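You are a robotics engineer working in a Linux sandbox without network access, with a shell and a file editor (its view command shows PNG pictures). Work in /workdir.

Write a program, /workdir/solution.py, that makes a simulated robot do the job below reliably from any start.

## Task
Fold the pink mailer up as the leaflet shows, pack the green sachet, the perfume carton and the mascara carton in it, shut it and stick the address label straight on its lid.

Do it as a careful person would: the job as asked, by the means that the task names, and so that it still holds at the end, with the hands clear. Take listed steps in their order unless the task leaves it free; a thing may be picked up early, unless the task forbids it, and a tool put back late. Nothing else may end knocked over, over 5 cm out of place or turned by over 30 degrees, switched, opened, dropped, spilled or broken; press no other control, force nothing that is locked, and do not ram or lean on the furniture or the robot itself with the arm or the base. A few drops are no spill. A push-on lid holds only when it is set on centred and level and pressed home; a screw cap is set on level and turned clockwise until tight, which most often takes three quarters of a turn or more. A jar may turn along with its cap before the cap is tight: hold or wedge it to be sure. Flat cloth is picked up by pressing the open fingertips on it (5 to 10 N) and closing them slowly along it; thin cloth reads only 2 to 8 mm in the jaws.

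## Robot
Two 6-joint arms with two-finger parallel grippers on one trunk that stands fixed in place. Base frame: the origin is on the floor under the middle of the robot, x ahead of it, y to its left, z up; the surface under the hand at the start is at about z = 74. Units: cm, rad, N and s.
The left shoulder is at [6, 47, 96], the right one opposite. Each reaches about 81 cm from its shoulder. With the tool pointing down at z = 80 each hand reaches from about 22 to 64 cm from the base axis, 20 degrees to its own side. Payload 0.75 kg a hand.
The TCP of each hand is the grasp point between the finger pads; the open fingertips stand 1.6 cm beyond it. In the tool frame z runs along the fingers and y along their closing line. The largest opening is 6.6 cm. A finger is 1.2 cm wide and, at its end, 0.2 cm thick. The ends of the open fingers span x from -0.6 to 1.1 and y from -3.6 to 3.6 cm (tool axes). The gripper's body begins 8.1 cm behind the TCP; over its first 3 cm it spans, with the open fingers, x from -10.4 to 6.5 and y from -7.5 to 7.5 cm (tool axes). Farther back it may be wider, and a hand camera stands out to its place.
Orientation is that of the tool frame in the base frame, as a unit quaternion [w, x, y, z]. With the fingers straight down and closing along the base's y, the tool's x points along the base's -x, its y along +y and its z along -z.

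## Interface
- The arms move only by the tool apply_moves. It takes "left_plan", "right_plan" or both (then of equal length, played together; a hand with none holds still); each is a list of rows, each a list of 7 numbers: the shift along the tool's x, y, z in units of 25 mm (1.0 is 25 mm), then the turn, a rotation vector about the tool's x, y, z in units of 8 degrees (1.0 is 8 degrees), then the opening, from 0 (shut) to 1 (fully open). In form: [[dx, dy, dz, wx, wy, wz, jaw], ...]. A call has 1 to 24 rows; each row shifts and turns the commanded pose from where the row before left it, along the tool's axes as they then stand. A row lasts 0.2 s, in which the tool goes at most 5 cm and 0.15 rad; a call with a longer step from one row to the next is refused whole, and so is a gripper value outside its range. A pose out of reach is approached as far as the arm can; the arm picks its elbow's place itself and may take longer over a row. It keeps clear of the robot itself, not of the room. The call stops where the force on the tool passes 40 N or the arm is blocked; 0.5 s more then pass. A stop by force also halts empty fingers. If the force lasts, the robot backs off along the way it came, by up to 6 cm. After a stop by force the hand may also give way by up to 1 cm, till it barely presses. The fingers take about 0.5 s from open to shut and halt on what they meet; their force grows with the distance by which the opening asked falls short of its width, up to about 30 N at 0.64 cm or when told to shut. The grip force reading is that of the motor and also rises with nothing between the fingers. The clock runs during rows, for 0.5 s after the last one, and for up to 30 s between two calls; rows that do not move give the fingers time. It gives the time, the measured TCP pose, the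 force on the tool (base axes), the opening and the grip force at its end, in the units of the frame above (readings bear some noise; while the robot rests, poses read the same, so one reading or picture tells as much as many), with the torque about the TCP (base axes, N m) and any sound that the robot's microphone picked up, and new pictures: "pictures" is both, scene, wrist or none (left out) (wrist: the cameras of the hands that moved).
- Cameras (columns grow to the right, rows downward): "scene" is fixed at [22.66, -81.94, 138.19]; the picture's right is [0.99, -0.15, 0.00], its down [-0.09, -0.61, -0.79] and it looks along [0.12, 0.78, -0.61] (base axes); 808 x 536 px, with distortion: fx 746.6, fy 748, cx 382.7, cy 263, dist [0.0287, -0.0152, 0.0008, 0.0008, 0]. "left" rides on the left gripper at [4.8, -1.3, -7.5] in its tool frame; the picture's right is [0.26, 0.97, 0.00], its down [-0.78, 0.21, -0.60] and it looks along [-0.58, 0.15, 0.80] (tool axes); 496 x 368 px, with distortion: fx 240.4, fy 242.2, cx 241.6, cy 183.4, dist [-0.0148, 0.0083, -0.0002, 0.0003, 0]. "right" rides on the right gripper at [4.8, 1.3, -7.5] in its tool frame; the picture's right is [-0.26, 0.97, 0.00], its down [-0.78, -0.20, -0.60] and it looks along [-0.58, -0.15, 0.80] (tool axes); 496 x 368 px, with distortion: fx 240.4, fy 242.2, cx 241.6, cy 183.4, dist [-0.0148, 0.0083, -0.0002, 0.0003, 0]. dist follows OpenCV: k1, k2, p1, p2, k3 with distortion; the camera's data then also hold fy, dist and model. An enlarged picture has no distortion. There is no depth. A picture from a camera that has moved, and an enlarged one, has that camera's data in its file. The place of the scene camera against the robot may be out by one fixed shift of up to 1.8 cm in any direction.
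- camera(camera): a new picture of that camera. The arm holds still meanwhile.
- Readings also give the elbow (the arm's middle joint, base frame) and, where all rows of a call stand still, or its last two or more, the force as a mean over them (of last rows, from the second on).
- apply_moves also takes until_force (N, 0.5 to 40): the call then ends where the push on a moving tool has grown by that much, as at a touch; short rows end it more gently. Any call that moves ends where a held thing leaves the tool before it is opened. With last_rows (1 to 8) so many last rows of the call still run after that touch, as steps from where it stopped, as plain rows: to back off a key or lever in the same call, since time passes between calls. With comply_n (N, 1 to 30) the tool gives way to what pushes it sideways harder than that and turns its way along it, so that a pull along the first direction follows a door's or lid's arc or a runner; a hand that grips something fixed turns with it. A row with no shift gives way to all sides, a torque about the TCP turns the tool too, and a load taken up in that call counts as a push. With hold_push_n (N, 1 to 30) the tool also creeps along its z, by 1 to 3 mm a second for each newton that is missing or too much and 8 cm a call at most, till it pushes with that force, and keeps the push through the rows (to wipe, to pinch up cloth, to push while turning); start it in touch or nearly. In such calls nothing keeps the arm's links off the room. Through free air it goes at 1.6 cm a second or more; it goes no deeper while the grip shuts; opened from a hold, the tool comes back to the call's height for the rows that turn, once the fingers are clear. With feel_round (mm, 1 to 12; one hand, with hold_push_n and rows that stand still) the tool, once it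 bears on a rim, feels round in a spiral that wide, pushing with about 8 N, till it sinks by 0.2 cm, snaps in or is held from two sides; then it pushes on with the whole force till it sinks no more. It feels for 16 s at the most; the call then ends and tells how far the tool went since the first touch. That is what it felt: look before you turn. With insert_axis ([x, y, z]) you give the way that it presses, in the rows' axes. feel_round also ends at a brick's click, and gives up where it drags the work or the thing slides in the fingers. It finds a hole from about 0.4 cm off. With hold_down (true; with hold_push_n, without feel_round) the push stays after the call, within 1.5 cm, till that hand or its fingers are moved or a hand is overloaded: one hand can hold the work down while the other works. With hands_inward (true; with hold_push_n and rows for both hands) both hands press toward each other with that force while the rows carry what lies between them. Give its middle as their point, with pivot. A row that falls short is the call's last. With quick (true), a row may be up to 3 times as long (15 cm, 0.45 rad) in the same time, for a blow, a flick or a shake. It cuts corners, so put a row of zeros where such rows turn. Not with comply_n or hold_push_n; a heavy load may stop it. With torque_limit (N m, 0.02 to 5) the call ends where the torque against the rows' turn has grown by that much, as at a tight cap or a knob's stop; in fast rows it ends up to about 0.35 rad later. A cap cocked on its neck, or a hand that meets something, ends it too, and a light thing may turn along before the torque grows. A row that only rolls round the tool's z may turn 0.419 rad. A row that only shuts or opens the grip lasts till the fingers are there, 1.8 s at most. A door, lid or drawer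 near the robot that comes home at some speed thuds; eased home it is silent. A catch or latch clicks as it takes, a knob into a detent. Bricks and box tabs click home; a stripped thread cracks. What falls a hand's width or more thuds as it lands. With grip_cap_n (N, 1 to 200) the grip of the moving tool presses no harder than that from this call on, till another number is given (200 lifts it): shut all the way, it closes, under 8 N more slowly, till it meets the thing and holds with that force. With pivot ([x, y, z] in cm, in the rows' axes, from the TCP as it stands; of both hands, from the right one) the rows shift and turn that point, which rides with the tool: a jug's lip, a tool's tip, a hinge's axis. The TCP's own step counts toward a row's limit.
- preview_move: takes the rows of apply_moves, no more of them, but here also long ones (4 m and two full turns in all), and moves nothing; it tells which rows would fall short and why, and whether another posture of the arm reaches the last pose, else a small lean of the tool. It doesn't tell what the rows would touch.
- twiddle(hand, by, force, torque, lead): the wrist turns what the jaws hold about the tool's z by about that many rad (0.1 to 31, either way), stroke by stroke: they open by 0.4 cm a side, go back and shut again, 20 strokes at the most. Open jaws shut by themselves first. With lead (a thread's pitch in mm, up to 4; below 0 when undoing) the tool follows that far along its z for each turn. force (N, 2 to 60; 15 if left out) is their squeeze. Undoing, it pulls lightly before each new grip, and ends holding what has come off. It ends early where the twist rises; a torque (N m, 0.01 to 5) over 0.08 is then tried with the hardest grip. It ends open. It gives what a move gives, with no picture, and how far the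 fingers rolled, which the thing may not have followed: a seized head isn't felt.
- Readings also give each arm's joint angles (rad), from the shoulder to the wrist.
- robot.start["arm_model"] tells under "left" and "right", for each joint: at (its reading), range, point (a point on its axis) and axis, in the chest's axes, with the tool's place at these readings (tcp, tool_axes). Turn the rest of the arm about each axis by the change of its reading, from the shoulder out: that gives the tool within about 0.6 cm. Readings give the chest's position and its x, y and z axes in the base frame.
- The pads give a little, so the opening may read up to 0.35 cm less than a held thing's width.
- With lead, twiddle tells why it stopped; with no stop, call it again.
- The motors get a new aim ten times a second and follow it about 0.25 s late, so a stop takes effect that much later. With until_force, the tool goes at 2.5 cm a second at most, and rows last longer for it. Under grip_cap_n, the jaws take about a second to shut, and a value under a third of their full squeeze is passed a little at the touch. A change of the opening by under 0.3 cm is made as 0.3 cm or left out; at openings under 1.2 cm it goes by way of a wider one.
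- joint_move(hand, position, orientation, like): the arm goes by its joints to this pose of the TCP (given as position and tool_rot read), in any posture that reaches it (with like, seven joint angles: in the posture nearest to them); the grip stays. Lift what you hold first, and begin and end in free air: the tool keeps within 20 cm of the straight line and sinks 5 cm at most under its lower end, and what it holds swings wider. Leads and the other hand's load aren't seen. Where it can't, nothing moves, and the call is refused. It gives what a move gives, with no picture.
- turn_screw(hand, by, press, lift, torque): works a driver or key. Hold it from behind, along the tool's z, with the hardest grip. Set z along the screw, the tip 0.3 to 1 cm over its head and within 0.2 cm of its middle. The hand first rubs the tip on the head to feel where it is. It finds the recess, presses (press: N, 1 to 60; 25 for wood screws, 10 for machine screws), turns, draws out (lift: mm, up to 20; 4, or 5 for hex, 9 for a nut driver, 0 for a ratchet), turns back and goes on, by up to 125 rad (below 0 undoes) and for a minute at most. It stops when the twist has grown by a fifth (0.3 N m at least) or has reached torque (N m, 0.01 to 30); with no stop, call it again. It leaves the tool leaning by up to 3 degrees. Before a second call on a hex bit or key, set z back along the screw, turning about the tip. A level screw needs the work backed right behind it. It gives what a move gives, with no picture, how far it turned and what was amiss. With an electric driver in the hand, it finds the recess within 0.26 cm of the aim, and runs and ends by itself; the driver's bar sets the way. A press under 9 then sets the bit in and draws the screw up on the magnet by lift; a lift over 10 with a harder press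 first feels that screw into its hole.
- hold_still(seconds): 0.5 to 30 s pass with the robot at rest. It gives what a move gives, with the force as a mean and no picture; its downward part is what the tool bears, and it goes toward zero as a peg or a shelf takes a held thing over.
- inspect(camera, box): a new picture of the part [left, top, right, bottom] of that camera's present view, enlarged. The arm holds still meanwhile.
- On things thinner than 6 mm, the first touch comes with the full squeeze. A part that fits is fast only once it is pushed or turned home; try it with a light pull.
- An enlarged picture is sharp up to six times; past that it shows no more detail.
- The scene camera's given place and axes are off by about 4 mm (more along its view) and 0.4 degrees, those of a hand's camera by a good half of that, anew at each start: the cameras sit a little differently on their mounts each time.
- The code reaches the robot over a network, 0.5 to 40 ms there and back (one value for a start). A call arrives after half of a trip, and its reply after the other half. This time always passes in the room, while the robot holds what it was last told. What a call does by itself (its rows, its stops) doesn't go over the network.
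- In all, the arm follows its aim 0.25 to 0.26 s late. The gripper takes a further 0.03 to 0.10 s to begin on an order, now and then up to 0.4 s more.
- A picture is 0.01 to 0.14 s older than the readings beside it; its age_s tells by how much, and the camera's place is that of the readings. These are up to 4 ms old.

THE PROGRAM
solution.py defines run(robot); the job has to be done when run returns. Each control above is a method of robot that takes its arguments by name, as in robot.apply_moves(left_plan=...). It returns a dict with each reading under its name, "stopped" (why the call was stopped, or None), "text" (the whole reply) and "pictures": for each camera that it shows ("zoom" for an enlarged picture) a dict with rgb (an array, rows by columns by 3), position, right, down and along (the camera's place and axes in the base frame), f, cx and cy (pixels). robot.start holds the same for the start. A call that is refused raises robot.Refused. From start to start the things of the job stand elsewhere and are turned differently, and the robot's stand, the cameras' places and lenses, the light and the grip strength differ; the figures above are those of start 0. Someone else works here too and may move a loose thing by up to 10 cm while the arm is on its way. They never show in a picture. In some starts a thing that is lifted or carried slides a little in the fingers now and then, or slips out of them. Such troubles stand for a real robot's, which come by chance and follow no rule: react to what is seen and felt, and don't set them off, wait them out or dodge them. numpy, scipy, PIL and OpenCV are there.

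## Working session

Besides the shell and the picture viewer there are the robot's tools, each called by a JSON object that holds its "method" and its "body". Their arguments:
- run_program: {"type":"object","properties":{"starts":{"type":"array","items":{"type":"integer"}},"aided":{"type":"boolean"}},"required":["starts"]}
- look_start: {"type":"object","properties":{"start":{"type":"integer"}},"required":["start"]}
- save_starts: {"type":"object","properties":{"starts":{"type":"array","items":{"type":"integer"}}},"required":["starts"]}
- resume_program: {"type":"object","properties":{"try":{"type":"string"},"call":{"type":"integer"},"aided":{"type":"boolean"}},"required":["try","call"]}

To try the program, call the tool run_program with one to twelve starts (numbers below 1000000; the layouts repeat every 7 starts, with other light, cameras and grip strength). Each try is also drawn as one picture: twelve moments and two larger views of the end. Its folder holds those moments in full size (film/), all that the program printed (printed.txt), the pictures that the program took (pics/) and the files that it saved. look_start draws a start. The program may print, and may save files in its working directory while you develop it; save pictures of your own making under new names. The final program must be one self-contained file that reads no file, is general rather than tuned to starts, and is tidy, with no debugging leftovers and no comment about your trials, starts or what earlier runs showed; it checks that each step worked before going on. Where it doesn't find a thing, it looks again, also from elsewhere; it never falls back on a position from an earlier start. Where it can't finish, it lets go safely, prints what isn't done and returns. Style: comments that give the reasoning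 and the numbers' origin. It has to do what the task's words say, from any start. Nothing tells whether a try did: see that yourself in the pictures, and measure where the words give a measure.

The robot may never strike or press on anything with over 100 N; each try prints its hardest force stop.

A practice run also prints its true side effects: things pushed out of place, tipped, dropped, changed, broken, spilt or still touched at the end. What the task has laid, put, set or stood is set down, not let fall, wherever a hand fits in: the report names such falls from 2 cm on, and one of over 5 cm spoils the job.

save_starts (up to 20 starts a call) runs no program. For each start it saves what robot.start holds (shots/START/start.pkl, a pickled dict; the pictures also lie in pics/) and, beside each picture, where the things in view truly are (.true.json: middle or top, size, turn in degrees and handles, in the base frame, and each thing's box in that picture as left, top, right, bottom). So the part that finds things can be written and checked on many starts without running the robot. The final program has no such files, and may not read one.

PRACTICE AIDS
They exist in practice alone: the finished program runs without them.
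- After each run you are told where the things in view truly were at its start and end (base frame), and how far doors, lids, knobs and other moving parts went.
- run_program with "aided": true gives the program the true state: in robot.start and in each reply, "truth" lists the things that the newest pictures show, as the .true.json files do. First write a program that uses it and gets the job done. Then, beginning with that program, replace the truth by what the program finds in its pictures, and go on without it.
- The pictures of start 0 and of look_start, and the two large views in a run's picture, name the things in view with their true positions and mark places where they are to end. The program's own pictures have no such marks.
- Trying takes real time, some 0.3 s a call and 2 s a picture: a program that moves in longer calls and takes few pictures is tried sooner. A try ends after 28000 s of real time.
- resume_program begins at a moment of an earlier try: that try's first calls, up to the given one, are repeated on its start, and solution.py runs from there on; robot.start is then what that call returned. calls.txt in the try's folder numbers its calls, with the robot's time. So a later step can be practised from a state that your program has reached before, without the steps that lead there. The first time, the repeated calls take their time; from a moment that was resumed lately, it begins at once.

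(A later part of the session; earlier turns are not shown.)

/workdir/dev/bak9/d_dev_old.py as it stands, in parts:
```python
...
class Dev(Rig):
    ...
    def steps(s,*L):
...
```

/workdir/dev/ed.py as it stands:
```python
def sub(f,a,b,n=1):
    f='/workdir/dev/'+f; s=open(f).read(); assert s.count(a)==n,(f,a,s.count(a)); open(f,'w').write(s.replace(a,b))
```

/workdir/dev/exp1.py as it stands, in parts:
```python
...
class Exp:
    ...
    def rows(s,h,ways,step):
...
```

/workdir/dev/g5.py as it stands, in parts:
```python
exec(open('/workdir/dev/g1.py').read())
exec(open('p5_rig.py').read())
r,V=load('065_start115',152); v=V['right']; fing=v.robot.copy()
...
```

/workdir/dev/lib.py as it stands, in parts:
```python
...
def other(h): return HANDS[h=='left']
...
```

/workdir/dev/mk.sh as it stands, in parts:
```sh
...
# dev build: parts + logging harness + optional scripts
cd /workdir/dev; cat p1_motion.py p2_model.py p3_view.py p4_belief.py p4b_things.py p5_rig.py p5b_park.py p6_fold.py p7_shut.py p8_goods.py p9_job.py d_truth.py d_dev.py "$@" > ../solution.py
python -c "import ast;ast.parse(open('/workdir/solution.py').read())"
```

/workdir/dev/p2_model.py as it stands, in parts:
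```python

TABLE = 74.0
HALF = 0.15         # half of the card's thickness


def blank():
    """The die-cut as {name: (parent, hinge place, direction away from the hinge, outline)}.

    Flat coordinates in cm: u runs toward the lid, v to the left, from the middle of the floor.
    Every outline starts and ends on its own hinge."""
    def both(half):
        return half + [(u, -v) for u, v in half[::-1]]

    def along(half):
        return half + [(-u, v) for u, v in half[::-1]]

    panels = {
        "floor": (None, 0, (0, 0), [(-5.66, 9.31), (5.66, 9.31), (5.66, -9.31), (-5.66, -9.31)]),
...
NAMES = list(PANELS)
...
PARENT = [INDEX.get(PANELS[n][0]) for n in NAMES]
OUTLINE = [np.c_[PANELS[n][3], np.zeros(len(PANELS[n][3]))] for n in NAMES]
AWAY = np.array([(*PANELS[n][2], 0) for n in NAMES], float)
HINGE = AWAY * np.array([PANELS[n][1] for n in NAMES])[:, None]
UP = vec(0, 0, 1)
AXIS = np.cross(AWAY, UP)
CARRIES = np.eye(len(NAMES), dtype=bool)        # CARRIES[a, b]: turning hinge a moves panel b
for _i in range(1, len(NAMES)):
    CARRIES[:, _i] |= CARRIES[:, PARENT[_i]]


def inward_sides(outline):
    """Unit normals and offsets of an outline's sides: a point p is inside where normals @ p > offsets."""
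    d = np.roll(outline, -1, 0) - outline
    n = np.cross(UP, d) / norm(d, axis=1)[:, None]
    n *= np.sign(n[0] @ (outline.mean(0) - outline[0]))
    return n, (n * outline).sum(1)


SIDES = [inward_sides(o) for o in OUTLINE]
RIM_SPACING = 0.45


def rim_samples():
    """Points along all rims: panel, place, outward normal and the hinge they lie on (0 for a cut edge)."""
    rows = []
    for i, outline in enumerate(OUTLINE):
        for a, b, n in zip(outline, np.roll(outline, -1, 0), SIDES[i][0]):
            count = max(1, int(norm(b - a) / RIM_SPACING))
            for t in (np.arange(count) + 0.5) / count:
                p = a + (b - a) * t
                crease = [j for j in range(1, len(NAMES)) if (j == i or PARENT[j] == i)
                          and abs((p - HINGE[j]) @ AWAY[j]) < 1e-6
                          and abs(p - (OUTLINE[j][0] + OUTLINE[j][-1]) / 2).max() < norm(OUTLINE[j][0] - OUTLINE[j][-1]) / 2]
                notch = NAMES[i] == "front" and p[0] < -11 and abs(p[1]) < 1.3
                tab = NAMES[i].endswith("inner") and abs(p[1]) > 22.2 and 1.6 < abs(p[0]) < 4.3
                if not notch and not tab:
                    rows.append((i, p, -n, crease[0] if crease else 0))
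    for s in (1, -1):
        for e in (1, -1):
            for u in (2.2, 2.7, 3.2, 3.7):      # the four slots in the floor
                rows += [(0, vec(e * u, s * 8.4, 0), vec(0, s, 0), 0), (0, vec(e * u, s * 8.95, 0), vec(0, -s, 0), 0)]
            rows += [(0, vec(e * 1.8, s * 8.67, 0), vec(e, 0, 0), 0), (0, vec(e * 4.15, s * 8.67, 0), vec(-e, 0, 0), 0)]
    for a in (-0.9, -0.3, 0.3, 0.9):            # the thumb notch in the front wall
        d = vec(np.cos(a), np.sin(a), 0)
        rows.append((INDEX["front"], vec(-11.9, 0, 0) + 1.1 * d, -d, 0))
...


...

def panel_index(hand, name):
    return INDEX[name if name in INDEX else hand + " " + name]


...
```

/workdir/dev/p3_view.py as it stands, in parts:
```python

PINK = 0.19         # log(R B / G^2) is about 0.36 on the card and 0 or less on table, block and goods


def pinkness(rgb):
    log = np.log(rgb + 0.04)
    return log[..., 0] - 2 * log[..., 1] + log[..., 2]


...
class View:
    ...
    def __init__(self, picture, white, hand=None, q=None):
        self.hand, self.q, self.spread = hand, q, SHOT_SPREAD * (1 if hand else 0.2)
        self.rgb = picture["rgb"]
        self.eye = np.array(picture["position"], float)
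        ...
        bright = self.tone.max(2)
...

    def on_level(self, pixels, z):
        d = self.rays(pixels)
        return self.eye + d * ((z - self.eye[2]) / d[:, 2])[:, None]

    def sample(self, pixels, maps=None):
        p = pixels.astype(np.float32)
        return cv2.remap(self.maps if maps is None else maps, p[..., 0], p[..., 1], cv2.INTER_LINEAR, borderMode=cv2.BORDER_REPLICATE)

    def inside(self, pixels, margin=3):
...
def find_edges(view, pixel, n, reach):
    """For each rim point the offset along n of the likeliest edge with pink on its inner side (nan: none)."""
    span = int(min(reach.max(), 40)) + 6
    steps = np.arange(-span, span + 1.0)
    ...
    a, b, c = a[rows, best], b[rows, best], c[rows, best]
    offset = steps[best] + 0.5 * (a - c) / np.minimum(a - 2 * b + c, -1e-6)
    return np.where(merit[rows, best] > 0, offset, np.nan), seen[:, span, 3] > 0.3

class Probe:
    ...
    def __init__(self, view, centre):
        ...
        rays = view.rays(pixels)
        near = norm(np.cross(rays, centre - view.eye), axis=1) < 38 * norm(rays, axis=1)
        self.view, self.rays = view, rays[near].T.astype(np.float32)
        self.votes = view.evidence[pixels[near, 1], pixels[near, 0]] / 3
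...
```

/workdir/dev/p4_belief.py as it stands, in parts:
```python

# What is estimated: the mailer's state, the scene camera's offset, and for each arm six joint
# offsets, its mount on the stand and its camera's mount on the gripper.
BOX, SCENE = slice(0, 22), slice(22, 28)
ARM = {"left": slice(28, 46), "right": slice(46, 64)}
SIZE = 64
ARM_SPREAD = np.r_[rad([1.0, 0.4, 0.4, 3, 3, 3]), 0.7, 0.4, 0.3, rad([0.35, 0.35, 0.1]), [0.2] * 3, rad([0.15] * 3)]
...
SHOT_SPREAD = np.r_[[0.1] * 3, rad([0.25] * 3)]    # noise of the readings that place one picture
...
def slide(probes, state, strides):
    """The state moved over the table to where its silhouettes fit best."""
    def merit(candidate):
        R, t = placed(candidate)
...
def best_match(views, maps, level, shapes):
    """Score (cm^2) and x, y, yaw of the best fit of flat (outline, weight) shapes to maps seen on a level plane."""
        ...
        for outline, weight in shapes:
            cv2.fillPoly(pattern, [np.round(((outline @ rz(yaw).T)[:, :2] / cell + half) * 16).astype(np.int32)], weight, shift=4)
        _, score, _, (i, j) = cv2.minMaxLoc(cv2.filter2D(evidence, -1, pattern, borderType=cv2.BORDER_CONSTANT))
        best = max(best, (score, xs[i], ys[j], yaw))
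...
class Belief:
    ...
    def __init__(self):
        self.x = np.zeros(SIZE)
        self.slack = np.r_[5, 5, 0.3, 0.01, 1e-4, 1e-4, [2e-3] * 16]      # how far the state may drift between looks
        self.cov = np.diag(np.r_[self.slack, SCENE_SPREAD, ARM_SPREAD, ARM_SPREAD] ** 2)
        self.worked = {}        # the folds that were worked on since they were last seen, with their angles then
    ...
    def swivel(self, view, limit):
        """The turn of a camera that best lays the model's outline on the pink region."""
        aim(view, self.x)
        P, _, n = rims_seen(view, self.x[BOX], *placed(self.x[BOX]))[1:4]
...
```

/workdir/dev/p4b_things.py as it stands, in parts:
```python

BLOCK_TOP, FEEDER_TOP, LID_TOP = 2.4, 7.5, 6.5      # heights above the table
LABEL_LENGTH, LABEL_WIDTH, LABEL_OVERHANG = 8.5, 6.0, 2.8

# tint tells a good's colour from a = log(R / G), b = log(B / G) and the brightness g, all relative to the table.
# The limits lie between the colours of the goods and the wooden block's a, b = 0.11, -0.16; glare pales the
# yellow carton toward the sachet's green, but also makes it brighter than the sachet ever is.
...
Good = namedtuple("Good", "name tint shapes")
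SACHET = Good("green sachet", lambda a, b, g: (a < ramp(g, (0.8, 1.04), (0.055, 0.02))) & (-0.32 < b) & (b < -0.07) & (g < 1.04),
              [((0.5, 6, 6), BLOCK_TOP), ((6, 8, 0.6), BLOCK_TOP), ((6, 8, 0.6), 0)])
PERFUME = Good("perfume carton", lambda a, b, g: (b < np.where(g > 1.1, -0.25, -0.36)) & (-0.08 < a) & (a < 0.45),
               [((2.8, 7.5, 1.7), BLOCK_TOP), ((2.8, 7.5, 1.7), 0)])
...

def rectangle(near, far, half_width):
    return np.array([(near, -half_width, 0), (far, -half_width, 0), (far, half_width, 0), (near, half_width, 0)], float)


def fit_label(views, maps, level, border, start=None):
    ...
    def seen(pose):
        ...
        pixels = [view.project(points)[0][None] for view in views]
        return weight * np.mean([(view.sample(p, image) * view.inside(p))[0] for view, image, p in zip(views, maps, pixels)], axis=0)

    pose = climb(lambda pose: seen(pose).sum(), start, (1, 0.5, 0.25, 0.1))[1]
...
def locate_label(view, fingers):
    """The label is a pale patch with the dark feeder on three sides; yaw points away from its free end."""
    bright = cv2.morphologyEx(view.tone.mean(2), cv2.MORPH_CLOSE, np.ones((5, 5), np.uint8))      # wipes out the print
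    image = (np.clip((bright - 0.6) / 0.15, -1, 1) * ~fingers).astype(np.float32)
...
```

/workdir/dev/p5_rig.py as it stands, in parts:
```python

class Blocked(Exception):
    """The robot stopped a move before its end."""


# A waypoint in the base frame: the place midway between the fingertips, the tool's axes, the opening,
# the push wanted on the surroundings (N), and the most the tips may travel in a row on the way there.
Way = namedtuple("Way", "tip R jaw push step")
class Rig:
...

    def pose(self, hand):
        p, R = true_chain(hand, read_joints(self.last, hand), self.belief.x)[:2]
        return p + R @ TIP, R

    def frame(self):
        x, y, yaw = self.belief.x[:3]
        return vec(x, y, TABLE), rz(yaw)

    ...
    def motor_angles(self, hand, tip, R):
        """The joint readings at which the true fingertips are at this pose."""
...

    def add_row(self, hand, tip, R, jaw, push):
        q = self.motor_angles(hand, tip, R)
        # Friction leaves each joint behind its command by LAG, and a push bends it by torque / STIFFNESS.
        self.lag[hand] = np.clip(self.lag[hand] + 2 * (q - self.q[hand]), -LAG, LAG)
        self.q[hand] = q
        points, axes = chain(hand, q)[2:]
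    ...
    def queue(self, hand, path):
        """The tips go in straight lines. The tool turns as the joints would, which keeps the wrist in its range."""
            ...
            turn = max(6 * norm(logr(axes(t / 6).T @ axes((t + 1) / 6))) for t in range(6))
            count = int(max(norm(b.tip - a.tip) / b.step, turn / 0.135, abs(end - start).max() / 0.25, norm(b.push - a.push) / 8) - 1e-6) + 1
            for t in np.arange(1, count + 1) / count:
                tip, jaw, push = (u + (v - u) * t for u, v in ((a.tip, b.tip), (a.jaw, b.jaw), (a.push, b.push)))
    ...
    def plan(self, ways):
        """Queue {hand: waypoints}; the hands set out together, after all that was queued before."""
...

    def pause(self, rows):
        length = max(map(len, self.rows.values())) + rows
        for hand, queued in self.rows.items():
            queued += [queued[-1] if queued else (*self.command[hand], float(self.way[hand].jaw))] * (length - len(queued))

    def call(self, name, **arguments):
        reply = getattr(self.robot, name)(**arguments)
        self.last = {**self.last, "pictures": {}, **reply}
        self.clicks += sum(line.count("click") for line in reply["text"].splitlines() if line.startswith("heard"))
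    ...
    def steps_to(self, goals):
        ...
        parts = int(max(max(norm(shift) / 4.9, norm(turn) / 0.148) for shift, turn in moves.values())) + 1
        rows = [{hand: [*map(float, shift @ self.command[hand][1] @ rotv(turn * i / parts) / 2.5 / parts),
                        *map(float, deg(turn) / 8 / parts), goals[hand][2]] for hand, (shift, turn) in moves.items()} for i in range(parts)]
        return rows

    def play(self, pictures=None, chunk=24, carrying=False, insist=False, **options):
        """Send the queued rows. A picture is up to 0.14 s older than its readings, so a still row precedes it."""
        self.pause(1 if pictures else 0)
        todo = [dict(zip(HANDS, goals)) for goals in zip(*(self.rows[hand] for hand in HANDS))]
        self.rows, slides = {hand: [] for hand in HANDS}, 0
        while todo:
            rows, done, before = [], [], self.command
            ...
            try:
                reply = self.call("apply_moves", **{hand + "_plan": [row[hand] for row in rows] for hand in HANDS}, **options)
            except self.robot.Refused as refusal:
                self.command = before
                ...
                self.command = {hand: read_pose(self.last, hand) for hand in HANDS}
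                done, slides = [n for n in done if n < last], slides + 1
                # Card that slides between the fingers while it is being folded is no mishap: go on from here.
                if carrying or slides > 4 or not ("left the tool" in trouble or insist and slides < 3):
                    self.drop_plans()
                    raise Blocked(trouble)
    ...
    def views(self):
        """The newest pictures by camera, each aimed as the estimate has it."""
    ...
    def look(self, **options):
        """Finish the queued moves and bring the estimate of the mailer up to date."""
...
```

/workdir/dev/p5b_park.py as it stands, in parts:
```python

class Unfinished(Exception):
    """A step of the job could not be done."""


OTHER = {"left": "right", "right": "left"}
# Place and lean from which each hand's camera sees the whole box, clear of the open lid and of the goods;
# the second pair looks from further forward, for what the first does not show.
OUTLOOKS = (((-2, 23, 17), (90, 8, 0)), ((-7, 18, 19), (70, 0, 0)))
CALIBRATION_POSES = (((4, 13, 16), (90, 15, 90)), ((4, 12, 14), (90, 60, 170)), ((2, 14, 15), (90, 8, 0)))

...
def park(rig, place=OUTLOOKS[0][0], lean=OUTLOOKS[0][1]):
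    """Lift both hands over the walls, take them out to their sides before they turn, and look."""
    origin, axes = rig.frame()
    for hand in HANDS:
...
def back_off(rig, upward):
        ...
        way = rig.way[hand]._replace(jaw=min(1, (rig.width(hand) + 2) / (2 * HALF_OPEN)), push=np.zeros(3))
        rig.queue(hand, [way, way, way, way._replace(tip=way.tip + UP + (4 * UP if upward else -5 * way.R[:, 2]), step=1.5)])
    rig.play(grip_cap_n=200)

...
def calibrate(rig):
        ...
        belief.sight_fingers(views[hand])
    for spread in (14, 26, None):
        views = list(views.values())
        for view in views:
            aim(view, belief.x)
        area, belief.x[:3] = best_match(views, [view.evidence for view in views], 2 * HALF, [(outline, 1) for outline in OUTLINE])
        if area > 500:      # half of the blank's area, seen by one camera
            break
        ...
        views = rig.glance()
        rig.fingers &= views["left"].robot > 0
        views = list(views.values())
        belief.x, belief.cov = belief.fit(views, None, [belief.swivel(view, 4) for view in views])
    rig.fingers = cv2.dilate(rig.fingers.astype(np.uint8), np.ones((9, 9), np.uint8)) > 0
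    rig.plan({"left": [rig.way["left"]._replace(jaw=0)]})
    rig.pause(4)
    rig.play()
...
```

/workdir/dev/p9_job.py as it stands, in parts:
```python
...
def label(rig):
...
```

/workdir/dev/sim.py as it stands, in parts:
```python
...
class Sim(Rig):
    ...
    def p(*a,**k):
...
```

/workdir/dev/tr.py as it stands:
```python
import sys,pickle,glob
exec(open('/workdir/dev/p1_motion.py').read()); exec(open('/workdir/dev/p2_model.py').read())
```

View /workdir/dev/m.png

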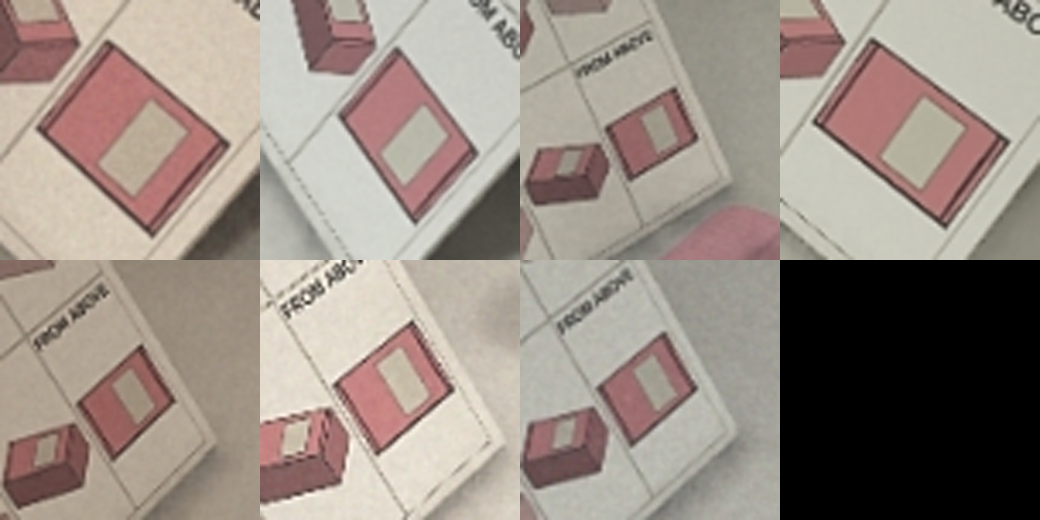

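```bash
cd /workdir/dev && mkdir -p bak14 && cp p*.py bak14/ && cat > p1_motion.py <<'EOF'
"""Fold the pink mailer, pack the three samples in it, shut it and stick the address label on its lid.

The order is the leaflet's: front and back walls, the four ears, the side walls rolled over the ears until their
tabs click into the floor, then the goods, the lid's wings and tuck flap, the lid, the label.

Three facts shape the method.
- The fingertips lie up to 2 cm from where the motors read them. So a jointed model of the blank is fitted to the
  card's edges in the pictures, together with the errors of arms and cameras, and moves are planned in its frame.
- The joints are soft. A push is made by commanding beyond the contact, as far as their stiffness asks.
- Card springs back about half way, and the box weighs next to nothing. So each crease is folded well past its
  goal and held there, while the other hand pins the floor to the table.

After every step the hands withdraw and look; a step whose result is not seen is done again.

Units are cm, N and s. Angles are in rad in the estimate and in degrees in the steps of the job. Places in the
steps are (u, v, z): from the middle of the floor toward the lid, toward the working hand's side, and up from the
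table. They follow from the blank's outline and from the gripper's shape: fingers that widen from 1.2 cm at the tip
to 5 cm, a 15 cm rail across them 9 to 12 cm behind the tips, and a camera on either side of that rail.
"""
import re
from collections import namedtuple
from contextlib import suppress
from functools import partial
from itertools import product

import cv2
import numpy as np
from scipy.spatial.transform import Rotation

rad, deg, norm, ramp = np.radians, np.degrees, np.linalg.norm, np.interp


def vec(*a):
    return np.array(a, float)


# ---------------------------------------------------------------- The arms

HANDS = ("left", "right")
SIDE = {"left": 1, "right": -1}
OTHER = {"left": "right", "right": "left"}
UP = vec(0, 0, 1)
DOWN = np.diag([-1.0, 1.0, -1.0])       # the tool's axes with the fingers straight down
TIP = vec(0.33, 0, 1.65)                # midway between the fingertips, in the tool frame
HALF_OPEN = 3.3                         # half of the largest opening

# Links and joint ranges (less a small margin) as the robot's arm_model gives them.
SHOULDER = {"left": vec(6, 47, 96), "right": vec(6, -47, 96)}
UPPER, FORE, HAND = vec(5.96, 0, 30), 30.0, 19.97
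LOWEST, HIGHEST = vec(-3.03, -1.79, 0.3, -3.03, -1.81, -3.03), vec(3.03, 1.2, 3.08, 3.03, 2.17, 3.03)
# Measured as the gap between commanded and read angles: under a load (N m per rad), and in free air, where
# friction leaves a joint behind its command by LAG and weight lowers it by SAG (rad).
STIFFNESS = vec(80, 260, 185, 37, 75, 37)
LAG = vec(4, 11.5, 9.5, 3, 3, 5) * 1e-3
SAG = vec(0, 5.5, -1.5, 0, 0, 0) * 1e-3


def rotv(v):
    return cv2.Rodrigues(np.asarray(v, float))[0]


def logr(R):
    return Rotation.from_matrix(R).as_rotvec()


def rx(a):
    c, s = np.cos(a), np.sin(a)
    return np.array([[1, 0, 0], [0, c, -s], [0, s, c]])


def ry(a):
    c, s = np.cos(a), np.sin(a)
    return np.array([[c, 0, s], [0, 1, 0], [-s, 0, c]])


def rz(a):
    c, s = np.cos(a), np.sin(a)
    return np.array([[c, -s, 0], [s, c, 0], [0, 0, 1]])


def tool(azimuth, tilt, roll=0):
    """Tool axes whose fingers lean by tilt from straight down toward azimuth (degrees). With roll 0 the
    hand's camera hangs underneath and the jaws close sideways; with roll +-90 one finger is below the other."""
    return rz(-rad(azimuth)) @ ry(-rad(tilt)) @ DOWN @ rz(-rad(roll))


def chain(hand, q):
    """TCP, tool axes, and each joint's point and axis, for angles counted the same way on both arms."""
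    base = rz(q[0])
    upper = base @ ry(q[1])
    fore = upper @ ry(q[2])
    rolled = fore @ rz(q[3])
    R = rolled @ ry(q[4]) @ rz(q[5])
    elbow = SHOULDER[hand] + upper @ UPPER
    wrist = elbow + FORE * fore[:, 2]
    points = np.array([SHOULDER[hand], SHOULDER[hand], elbow, wrist, wrist, wrist])
    axes = np.array([base[:, 2], base[:, 1], upper[:, 1], fore[:, 2], rolled[:, 1], R[:, 2]])
    return wrist + HAND * R[:, 2], R, points, axes


def joints(hand, p, R):
    """Elbow-up inverse of chain(). The arm stretches toward a wrist place that is out of its reach."""
    w = p - HAND * R[:, 2] - SHOULDER[hand]
    upper, crank = norm(UPPER), np.arctan2(UPPER[0], UPPER[2])
    c = (w @ w - upper ** 2 - FORE ** 2) / (2 * upper * FORE)
    bend, yaw = np.arccos(np.clip(c, -0.97, 0.99)), np.arctan2(w[1], w[0])
    lift = np.arctan2(np.hypot(w[0], w[1]), w[2]) - np.arctan2(FORE * np.sin(bend), upper + FORE * np.cos(bend)) - crank
    M = (rz(yaw) @ ry(lift + bend + crank)).T @ R
    a, b, c = np.arctan2(M[1, 2], M[0, 2]), np.arccos(np.clip(M[2, 2], -1, 1)), np.arctan2(M[2, 1], -M[2, 0])
    return vec(yaw, lift, bend + crank, a, b, c)


def read_joints(reply, hand):
    """The six joints that move (the third of the seven is fixed), with the left arm's mirrored signs undone."""
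    a, s = reply[hand + "_joint angles"], -SIDE[hand]
    return vec(s * a[0], a[1], a[3], s * a[4], a[5], s * a[6])


def read_pose(reply, hand):
    w, x, y, z = reply[hand + "_tool_rot"]
    return vec(*reply[hand + "_position"]), Rotation.from_quat([x, y, z, w]).as_matrix()
EOF
grep -n "near" p*.py d_*.py sim.py | grep -i "joints(" ; python - <<'EOF'
from ed import sub
sub('p2_model.py','''

TABLE = 74.0
HALF = 0.15         # half of the card's thickness
''','''

# ---------------------------------------------------------------- The mailer as a tree of hinged panels

TABLE = 74.0
HALF = 0.15         # half of the card's thickness
''')
sub('p2_model.py','''    Flat coordinates in cm: u runs toward the lid, v to the left, from the middle of the floor.
    Every outline starts and ends on its own hinge."""''','''    Flat coordinates, measured in rectified pictures of the blank: u runs toward the lid and v to the left, from
    the middle of the floor. Every outline starts and ends on its own hinge. A side wall has three panels: the
    outer wall, a narrow top, and the inner wall whose tabs lock in the floor."""''')
sub('p2_model.py','''UP = vec(0, 0, 1)
AXIS = np.cross(AWAY, UP)
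CARRIES = np.eye(len(NAMES), dtype=bool)        # CARRIES[a, b]: turning hinge a moves panel b
for _i in range(1, len(NAMES)):
    CARRIES[:, _i] |= CARRIES[:, PARENT[_i]]


''','''AXIS = np.cross(AWAY, UP)


def carried():
    """The table that tells whether turning hinge a moves panel b, at [a, b]."""
    table = np.eye(len(NAMES), dtype=bool)
    for i in range(1, len(NAMES)):
        table[:, i] |= table[:, PARENT[i]]
    return table


''')
sub('p2_model.py','''SIDES = [inward_sides(o) for o in OUTLINE]
RIM_SPACING = 0.45


def rim_samples():
''','''CARRIES = carried()
SIDES = [inward_sides(o) for o in OUTLINE]
RIM_SPACING = 0.45      # about four pixels of the scene camera


def on_hinge(p, panel):
    a, b = OUTLINE[panel][[0, -1]]
    return abs((p - HINGE[panel]) @ AWAY[panel]) < 1e-6 and abs(p - (a + b) / 2).max() < norm(a - b) / 2


def rim_samples():
''')
sub('p2_model.py','''                crease = [j for j in range(1, len(NAMES)) if (j == i or PARENT[j] == i)
                          and abs((p - HINGE[j]) @ AWAY[j]) < 1e-6
                          and abs(p - (OUTLINE[j][0] + OUTLINE[j][-1]) / 2).max() < norm(OUTLINE[j][0] - OUTLINE[j][-1]) / 2]
''','''                crease = [j for j in range(1, len(NAMES)) if i in (j, PARENT[j]) and on_hinge(p, j)]
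''')
sub('p2_model.py','''def panel_index(hand, name):
''','''def panel_index(hand, name):
    """A side panel's name means the one on this hand's side."""
''')

# ---- p3
sub('p3_view.py','''

PINK = 0.19 ''','''

# ---------------------------------------------------------------- Reading the pictures

PINK = 0.19 ''')
sub('p3_view.py','''def pinkness(rgb):
''','''def pinkness(rgb):
    """A ratio of the channels in which shade and a warm or cold light both cancel."""
''')
sub('p3_view.py','''        self.hand, self.q, self.spread = hand, q, SHOT_SPREAD * (1 if hand else 0.2)
''','''        self.hand, self.q = hand, q
        self.spread = SHOT_SPREAD * (1 if hand else 0.2)        # the scene camera stands still
''')
sub('p3_view.py','''    def on_level(self, pixels, z):
''','''    def on_level(self, pixels, z):
        """Where the pixels' rays meet the level plane at height z."""
''')
sub('p3_view.py','''        p = pixels.astype(np.float32)
        return cv2.remap(self.maps if maps is None else maps, p[..., 0], p[..., 1], cv2.INTER_LINEAR, borderMode=cv2.BORDER_REPLICATE)
''','''        p, maps = pixels.astype(np.float32), self.maps if maps is None else maps
        return cv2.remap(maps, p[..., 0], p[..., 1], cv2.INTER_LINEAR, borderMode=cv2.BORDER_REPLICATE)
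''')
sub('p3_view.py','''    """For each rim point the offset along n of the likeliest edge with pink on its inner side (nan: none)."""
''','''    """For each rim point the offset along n of the likeliest edge with pink on its inner side (nan: none),
    and whether the robot hides the point. An edge is a fall in pinkness or a step in brightness; one of 4.5 %
    stands clear of the grain, and beyond 15 % nearness counts for more than strength."""
''')
sub('p3_view.py','''    offset = steps[best] + 0.5 * (a - c) / np.minimum(a - 2 * b + c, -1e-6)
''','''    offset = steps[best] + 0.5 * (a - c) / np.minimum(a - 2 * b + c, -1e-6)     # the top of a parabola through the peak
''')
sub('p3_view.py','''        near = norm(np.cross(rays, centre - view.eye), axis=1) < 38 * norm(rays, axis=1)
''','''        near = norm(np.cross(rays, centre - view.eye), axis=1) < 38 * norm(rays, axis=1)     # the blank's 28 cm, moved by 10
''')

# ---- p4
sub('p4_belief.py','''

# What is estimated: the mailer's state, the scene camera's offset, and for each arm six joint
# offsets, its mount on the stand and its camera's mount on the gripper.
''','''

# ---------------------------------------------------------------- Estimating the mailer's state and the robot's errors

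# What is estimated: the mailer's state, the scene camera's offset, and for each arm six joint offsets, its mount
# on the stand and its camera's mount on the gripper. The spreads add up to the robot's stated errors: 2 to 6 degrees
# at the hands, 1.8 cm and 0.4 degrees at the scene camera, half of the latter at the hands' cameras.
''')
sub('p4_belief.py','''    """The state moved over the table to where its silhouettes fit best."""
''','''    """The state moved over the table to where its silhouettes fit best. A small toll on the way keeps it from
    wandering where little shows."""
''')
sub('p4_belief.py','''            cv2.fillPoly(pattern, [np.round(((outline @ rz(yaw).T)[:, :2] / cell + half) * 16).astype(np.int32)], weight, shift=4)
''','''            corners = (outline @ rz(yaw).T)[:, :2] / cell + half
            cv2.fillPoly(pattern, [np.round(corners * 16).astype(np.int32)], weight, shift=4)
''')
sub('p4_belief.py','''        self.slack = np.r_[5, 5, 0.3, 0.01, 1e-4, 1e-4, [2e-3] * 16]      # how far the state may drift between looks
''','''        # How far the state may drift between looks: the mailer slides or is moved; an untouched crease stays flat.
        self.slack = np.r_[5, 5, 0.3, 0.01, 1e-4, 1e-4, [2e-3] * 16]
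''')
sub('p4_belief.py','''        """The turn of a camera that best lays the model's outline on the pink region."""
''','''        """The turn of a camera, within limit degrees, that best lays the model's outline on the pink region."""
''')

# ---- p4b
sub('p4b_things.py','''

BLOCK_TOP, FEEDER_TOP, LID_TOP = 2.4, 7.5, 6.5      # heights above the table
LABEL_LENGTH, LABEL_WIDTH, LABEL_OVERHANG = 8.5, 6.0, 2.8
''','''

# ---------------------------------------------------------------- Finding the goods and the label

# Measured sizes: the heights of the sample block, the label feeder and the shut mailer above the table;
# the label, and how far it stands out over the feeder's edge.
BLOCK_TOP, FEEDER_TOP, LID_TOP = 2.4, 7.5, 6.5
LABEL_LENGTH, LABEL_WIDTH, LABEL_OVERHANG = 8.5, 6.0, 2.8
''')
sub('p4b_things.py','''SACHET = Good("green sachet", lambda a, b, g: (a < ramp(g, (0.8, 1.04), (0.055, 0.02))) & (-0.32 < b) & (b < -0.07) & (g < 1.04),
''','''SACHET = Good("green sachet",
              lambda a, b, g: (a < ramp(g, (0.8, 1.04), (0.055, 0.02))) & (-0.32 < b) & (b < -0.07) & (g < 1.04),
''')
sub('p4b_things.py','''def rectangle(near, far, half_width):
    return np.array([(near, -half_width, 0), (far, -half_width, 0), (far, half_width, 0), (near, half_width, 0)], float)
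''','''def rectangle(near, far, half_width):
    return vec((near, -half_width, 0), (far, -half_width, 0), (far, half_width, 0), (near, half_width, 0))
''')
sub('p4b_things.py','''        return weight * np.mean([(view.sample(p, image) * view.inside(p))[0] for view, image, p in zip(views, maps, pixels)], axis=0)
''','''        values = [(view.sample(p, image) * view.inside(p))[0] for view, image, p in zip(views, maps, pixels)]
        return weight * np.mean(values, axis=0)
''')
sub('p4b_things.py','''    """The label is a pale patch with the dark feeder on three sides; yaw points away from its free end."""
''','''    """The label's x, y, yaw, or None. It is a pale patch with the dark feeder on three sides; yaw points away
    from its free end. The fingers are as dark as the feeder, so their pixels are left out."""
''')

# ---- p5
sub('p5_rig.py','''

class Blocked(Exception):
    """The robot stopped a move before its end."""

''','''

# ---------------------------------------------------------------- Moving the hands

class Blocked(Exception):
    """A move was stopped or missed its aim; the step can be tried again."""


class Unfinished(Exception):
    """A step of the job could not be done."""

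''')
sub('p5_rig.py','''    def pose(self, hand):
''','''    def pose(self, hand):
        """Where the fingertips truly are, and the tool's axes."""
''')
sub('p5_rig.py','''    def frame(self):
''','''    def frame(self):
        """Origin and axes of the mailer's frame."""
''')
sub('p5_rig.py','''    def add_row(self, hand, tip, R, jaw, push):
        q = self.motor_angles(hand, tip, R)
        # Friction leaves each joint behind its command by LAG, and a push bends it by torque / STIFFNESS.
''','''    def add_row(self, hand, tip, R, jaw, push):
        """Friction leaves each joint behind its command by LAG, and a push bends it by torque / STIFFNESS,
        so the command leads by as much."""
        q = self.motor_angles(hand, tip, R)
''')
sub('p5_rig.py','''            count = int(max(norm(b.tip - a.tip) / b.step, turn / 0.135, abs(end - start).max() / 0.25, norm(b.push - a.push) / 8) - 1e-6) + 1
''','''            # A row turns the tool by a little less than the 0.15 rad allowed, a joint by 0.25 rad, and adds 8 N at most.
            needs = norm(b.tip - a.tip) / b.step, turn / 0.135, abs(end - start).max() / 0.25, norm(b.push - a.push) / 8
            count = int(max(needs) - 1e-6) + 1
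''')
sub('p5_rig.py','''    def pause(self, rows):
''','''    def pause(self, rows):
        """Let each hand wait for the other, and then both for so many rows of 0.2 s."""
''')
sub('p5_rig.py','''    def call(self, name, **arguments):
''','''    def call(self, name, **arguments):
        """Call the robot, keep its readings and count the clicks that it heard."""
''')
sub('p5_rig.py','''        rows = [{hand: [*map(float, shift @ self.command[hand][1] @ rotv(turn * i / parts) / 2.5 / parts),
                        *map(float, deg(turn) / 8 / parts), goals[hand][2]] for hand, (shift, turn) in moves.items()} for i in range(parts)]
        return rows
''','''        # Rows count in 2.5 cm and 8 degrees, along the tool's axes as they then stand.
        return [{hand: [*map(float, shift @ self.command[hand][1] @ rotv(turn * i / parts) / 2.5 / parts),
                        *map(float, deg(turn) / 8 / parts), goals[hand][2]]
                 for hand, (shift, turn) in moves.items()} for i in range(parts)]
''')
sub('p5_rig.py','''        """Send the queued rows. A picture is up to 0.14 s older than its readings, so a still row precedes it."""
        self.pause(1 if pictures else 0)
''','''        """Send the queued rows in calls of chunk rows; half a second passes after each, in which the arms catch up.

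        A stop raises Blocked. Card that slides between the fingers while it is being folded is no mishap, but a
        good that does so is (carrying). With insist the rows also go on after two stops by force."""
        self.pause(1 if pictures else 0)        # a picture is up to 0.14 s older than its readings
''')
sub('p5_rig.py','''        self.rows, slides = {hand: [] for hand in HANDS}, 0
''','''        self.rows, stops = {hand: [] for hand in HANDS}, 0
''')
sub('p5_rig.py','''                reply = self.call("apply_moves", **{hand + "_plan": [row[hand] for row in rows] for hand in HANDS}, **options)
''','''                plans = {hand + "_plan": [row[hand] for row in rows] for hand in HANDS}
                reply = self.call("apply_moves", **plans, **options)
''')
sub('p5_rig.py','''                done, slides = [n for n in done if n < last], slides + 1
                # Card that slides between the fingers while it is being folded is no mishap: go on from here.
                if carrying or slides > 4 or not ("left the tool" in trouble or insist and slides < 3):
''','''                done, stops = [n for n in done if n < last], stops + 1
                if carrying or stops > 4 or not ("left the tool" in trouble or insist and stops < 3):
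''')

# ---- p5b
sub('p5b_park.py','''

class Unfinished(Exception):
    """A step of the job could not be done."""


OTHER = {"left": "right", "right": "left"}
# Place''','''

# Place''')
sub('p5b_park.py','''CALIBRATION_POSES =''','''# Postures that differ in every wrist joint, so that each joint's offset shows by itself.
CALIBRATION_POSES =''')
sub('p5b_park.py','''    """Lift both hands over the walls, take them out to their sides before they turn, and look."""
''','''    """Lift both hands over the 6.5 cm walls, take them out past the lid's wings before they turn, and look."""
''')
sub('p5b_park.py','''        rig.queue(hand, [way, way, way, way._replace(tip=way.tip + UP + (4 * UP if upward else -5 * way.R[:, 2]), step=1.5)])
''','''        away = way._replace(tip=way.tip + UP + (4 * UP if upward else -5 * way.R[:, 2]), step=1.5)
        rig.queue(hand, [way, way, way, away])      # the three still rows give the fingers time
''')
sub('p5b_park.py','''    for spread in (14, 26, None):
''','''    for spread in (14, 26, None):       # if the blank does not show, look from over the table, and from wider apart
''')
sub('p5b_park.py','''        area, belief.x[:3] = best_match(views, [view.evidence for view in views], 2 * HALF, [(outline, 1) for outline in OUTLINE])
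''','''        shapes = [(outline, 1) for outline in OUTLINE]
        area, belief.x[:3] = best_match(views, [view.evidence for view in views], 2 * HALF, shapes)
''')
sub('p5b_park.py','''        rig.fingers &= views["left"].robot > 0
''','''        rig.fingers &= views["left"].robot > 0      # what is black in every posture is the hand's own fingers
''')
sub('p5b_park.py','''    rig.plan({"left": [rig.way["left"]._replace(jaw=0)]})
''','''    # The grip's strength varies, so the force of the empty jaws is taken now, to feel the label by later.
    rig.plan({"left": [rig.way["left"]._replace(jaw=0)]})
''')
EOF
```

```text
(no output)
```

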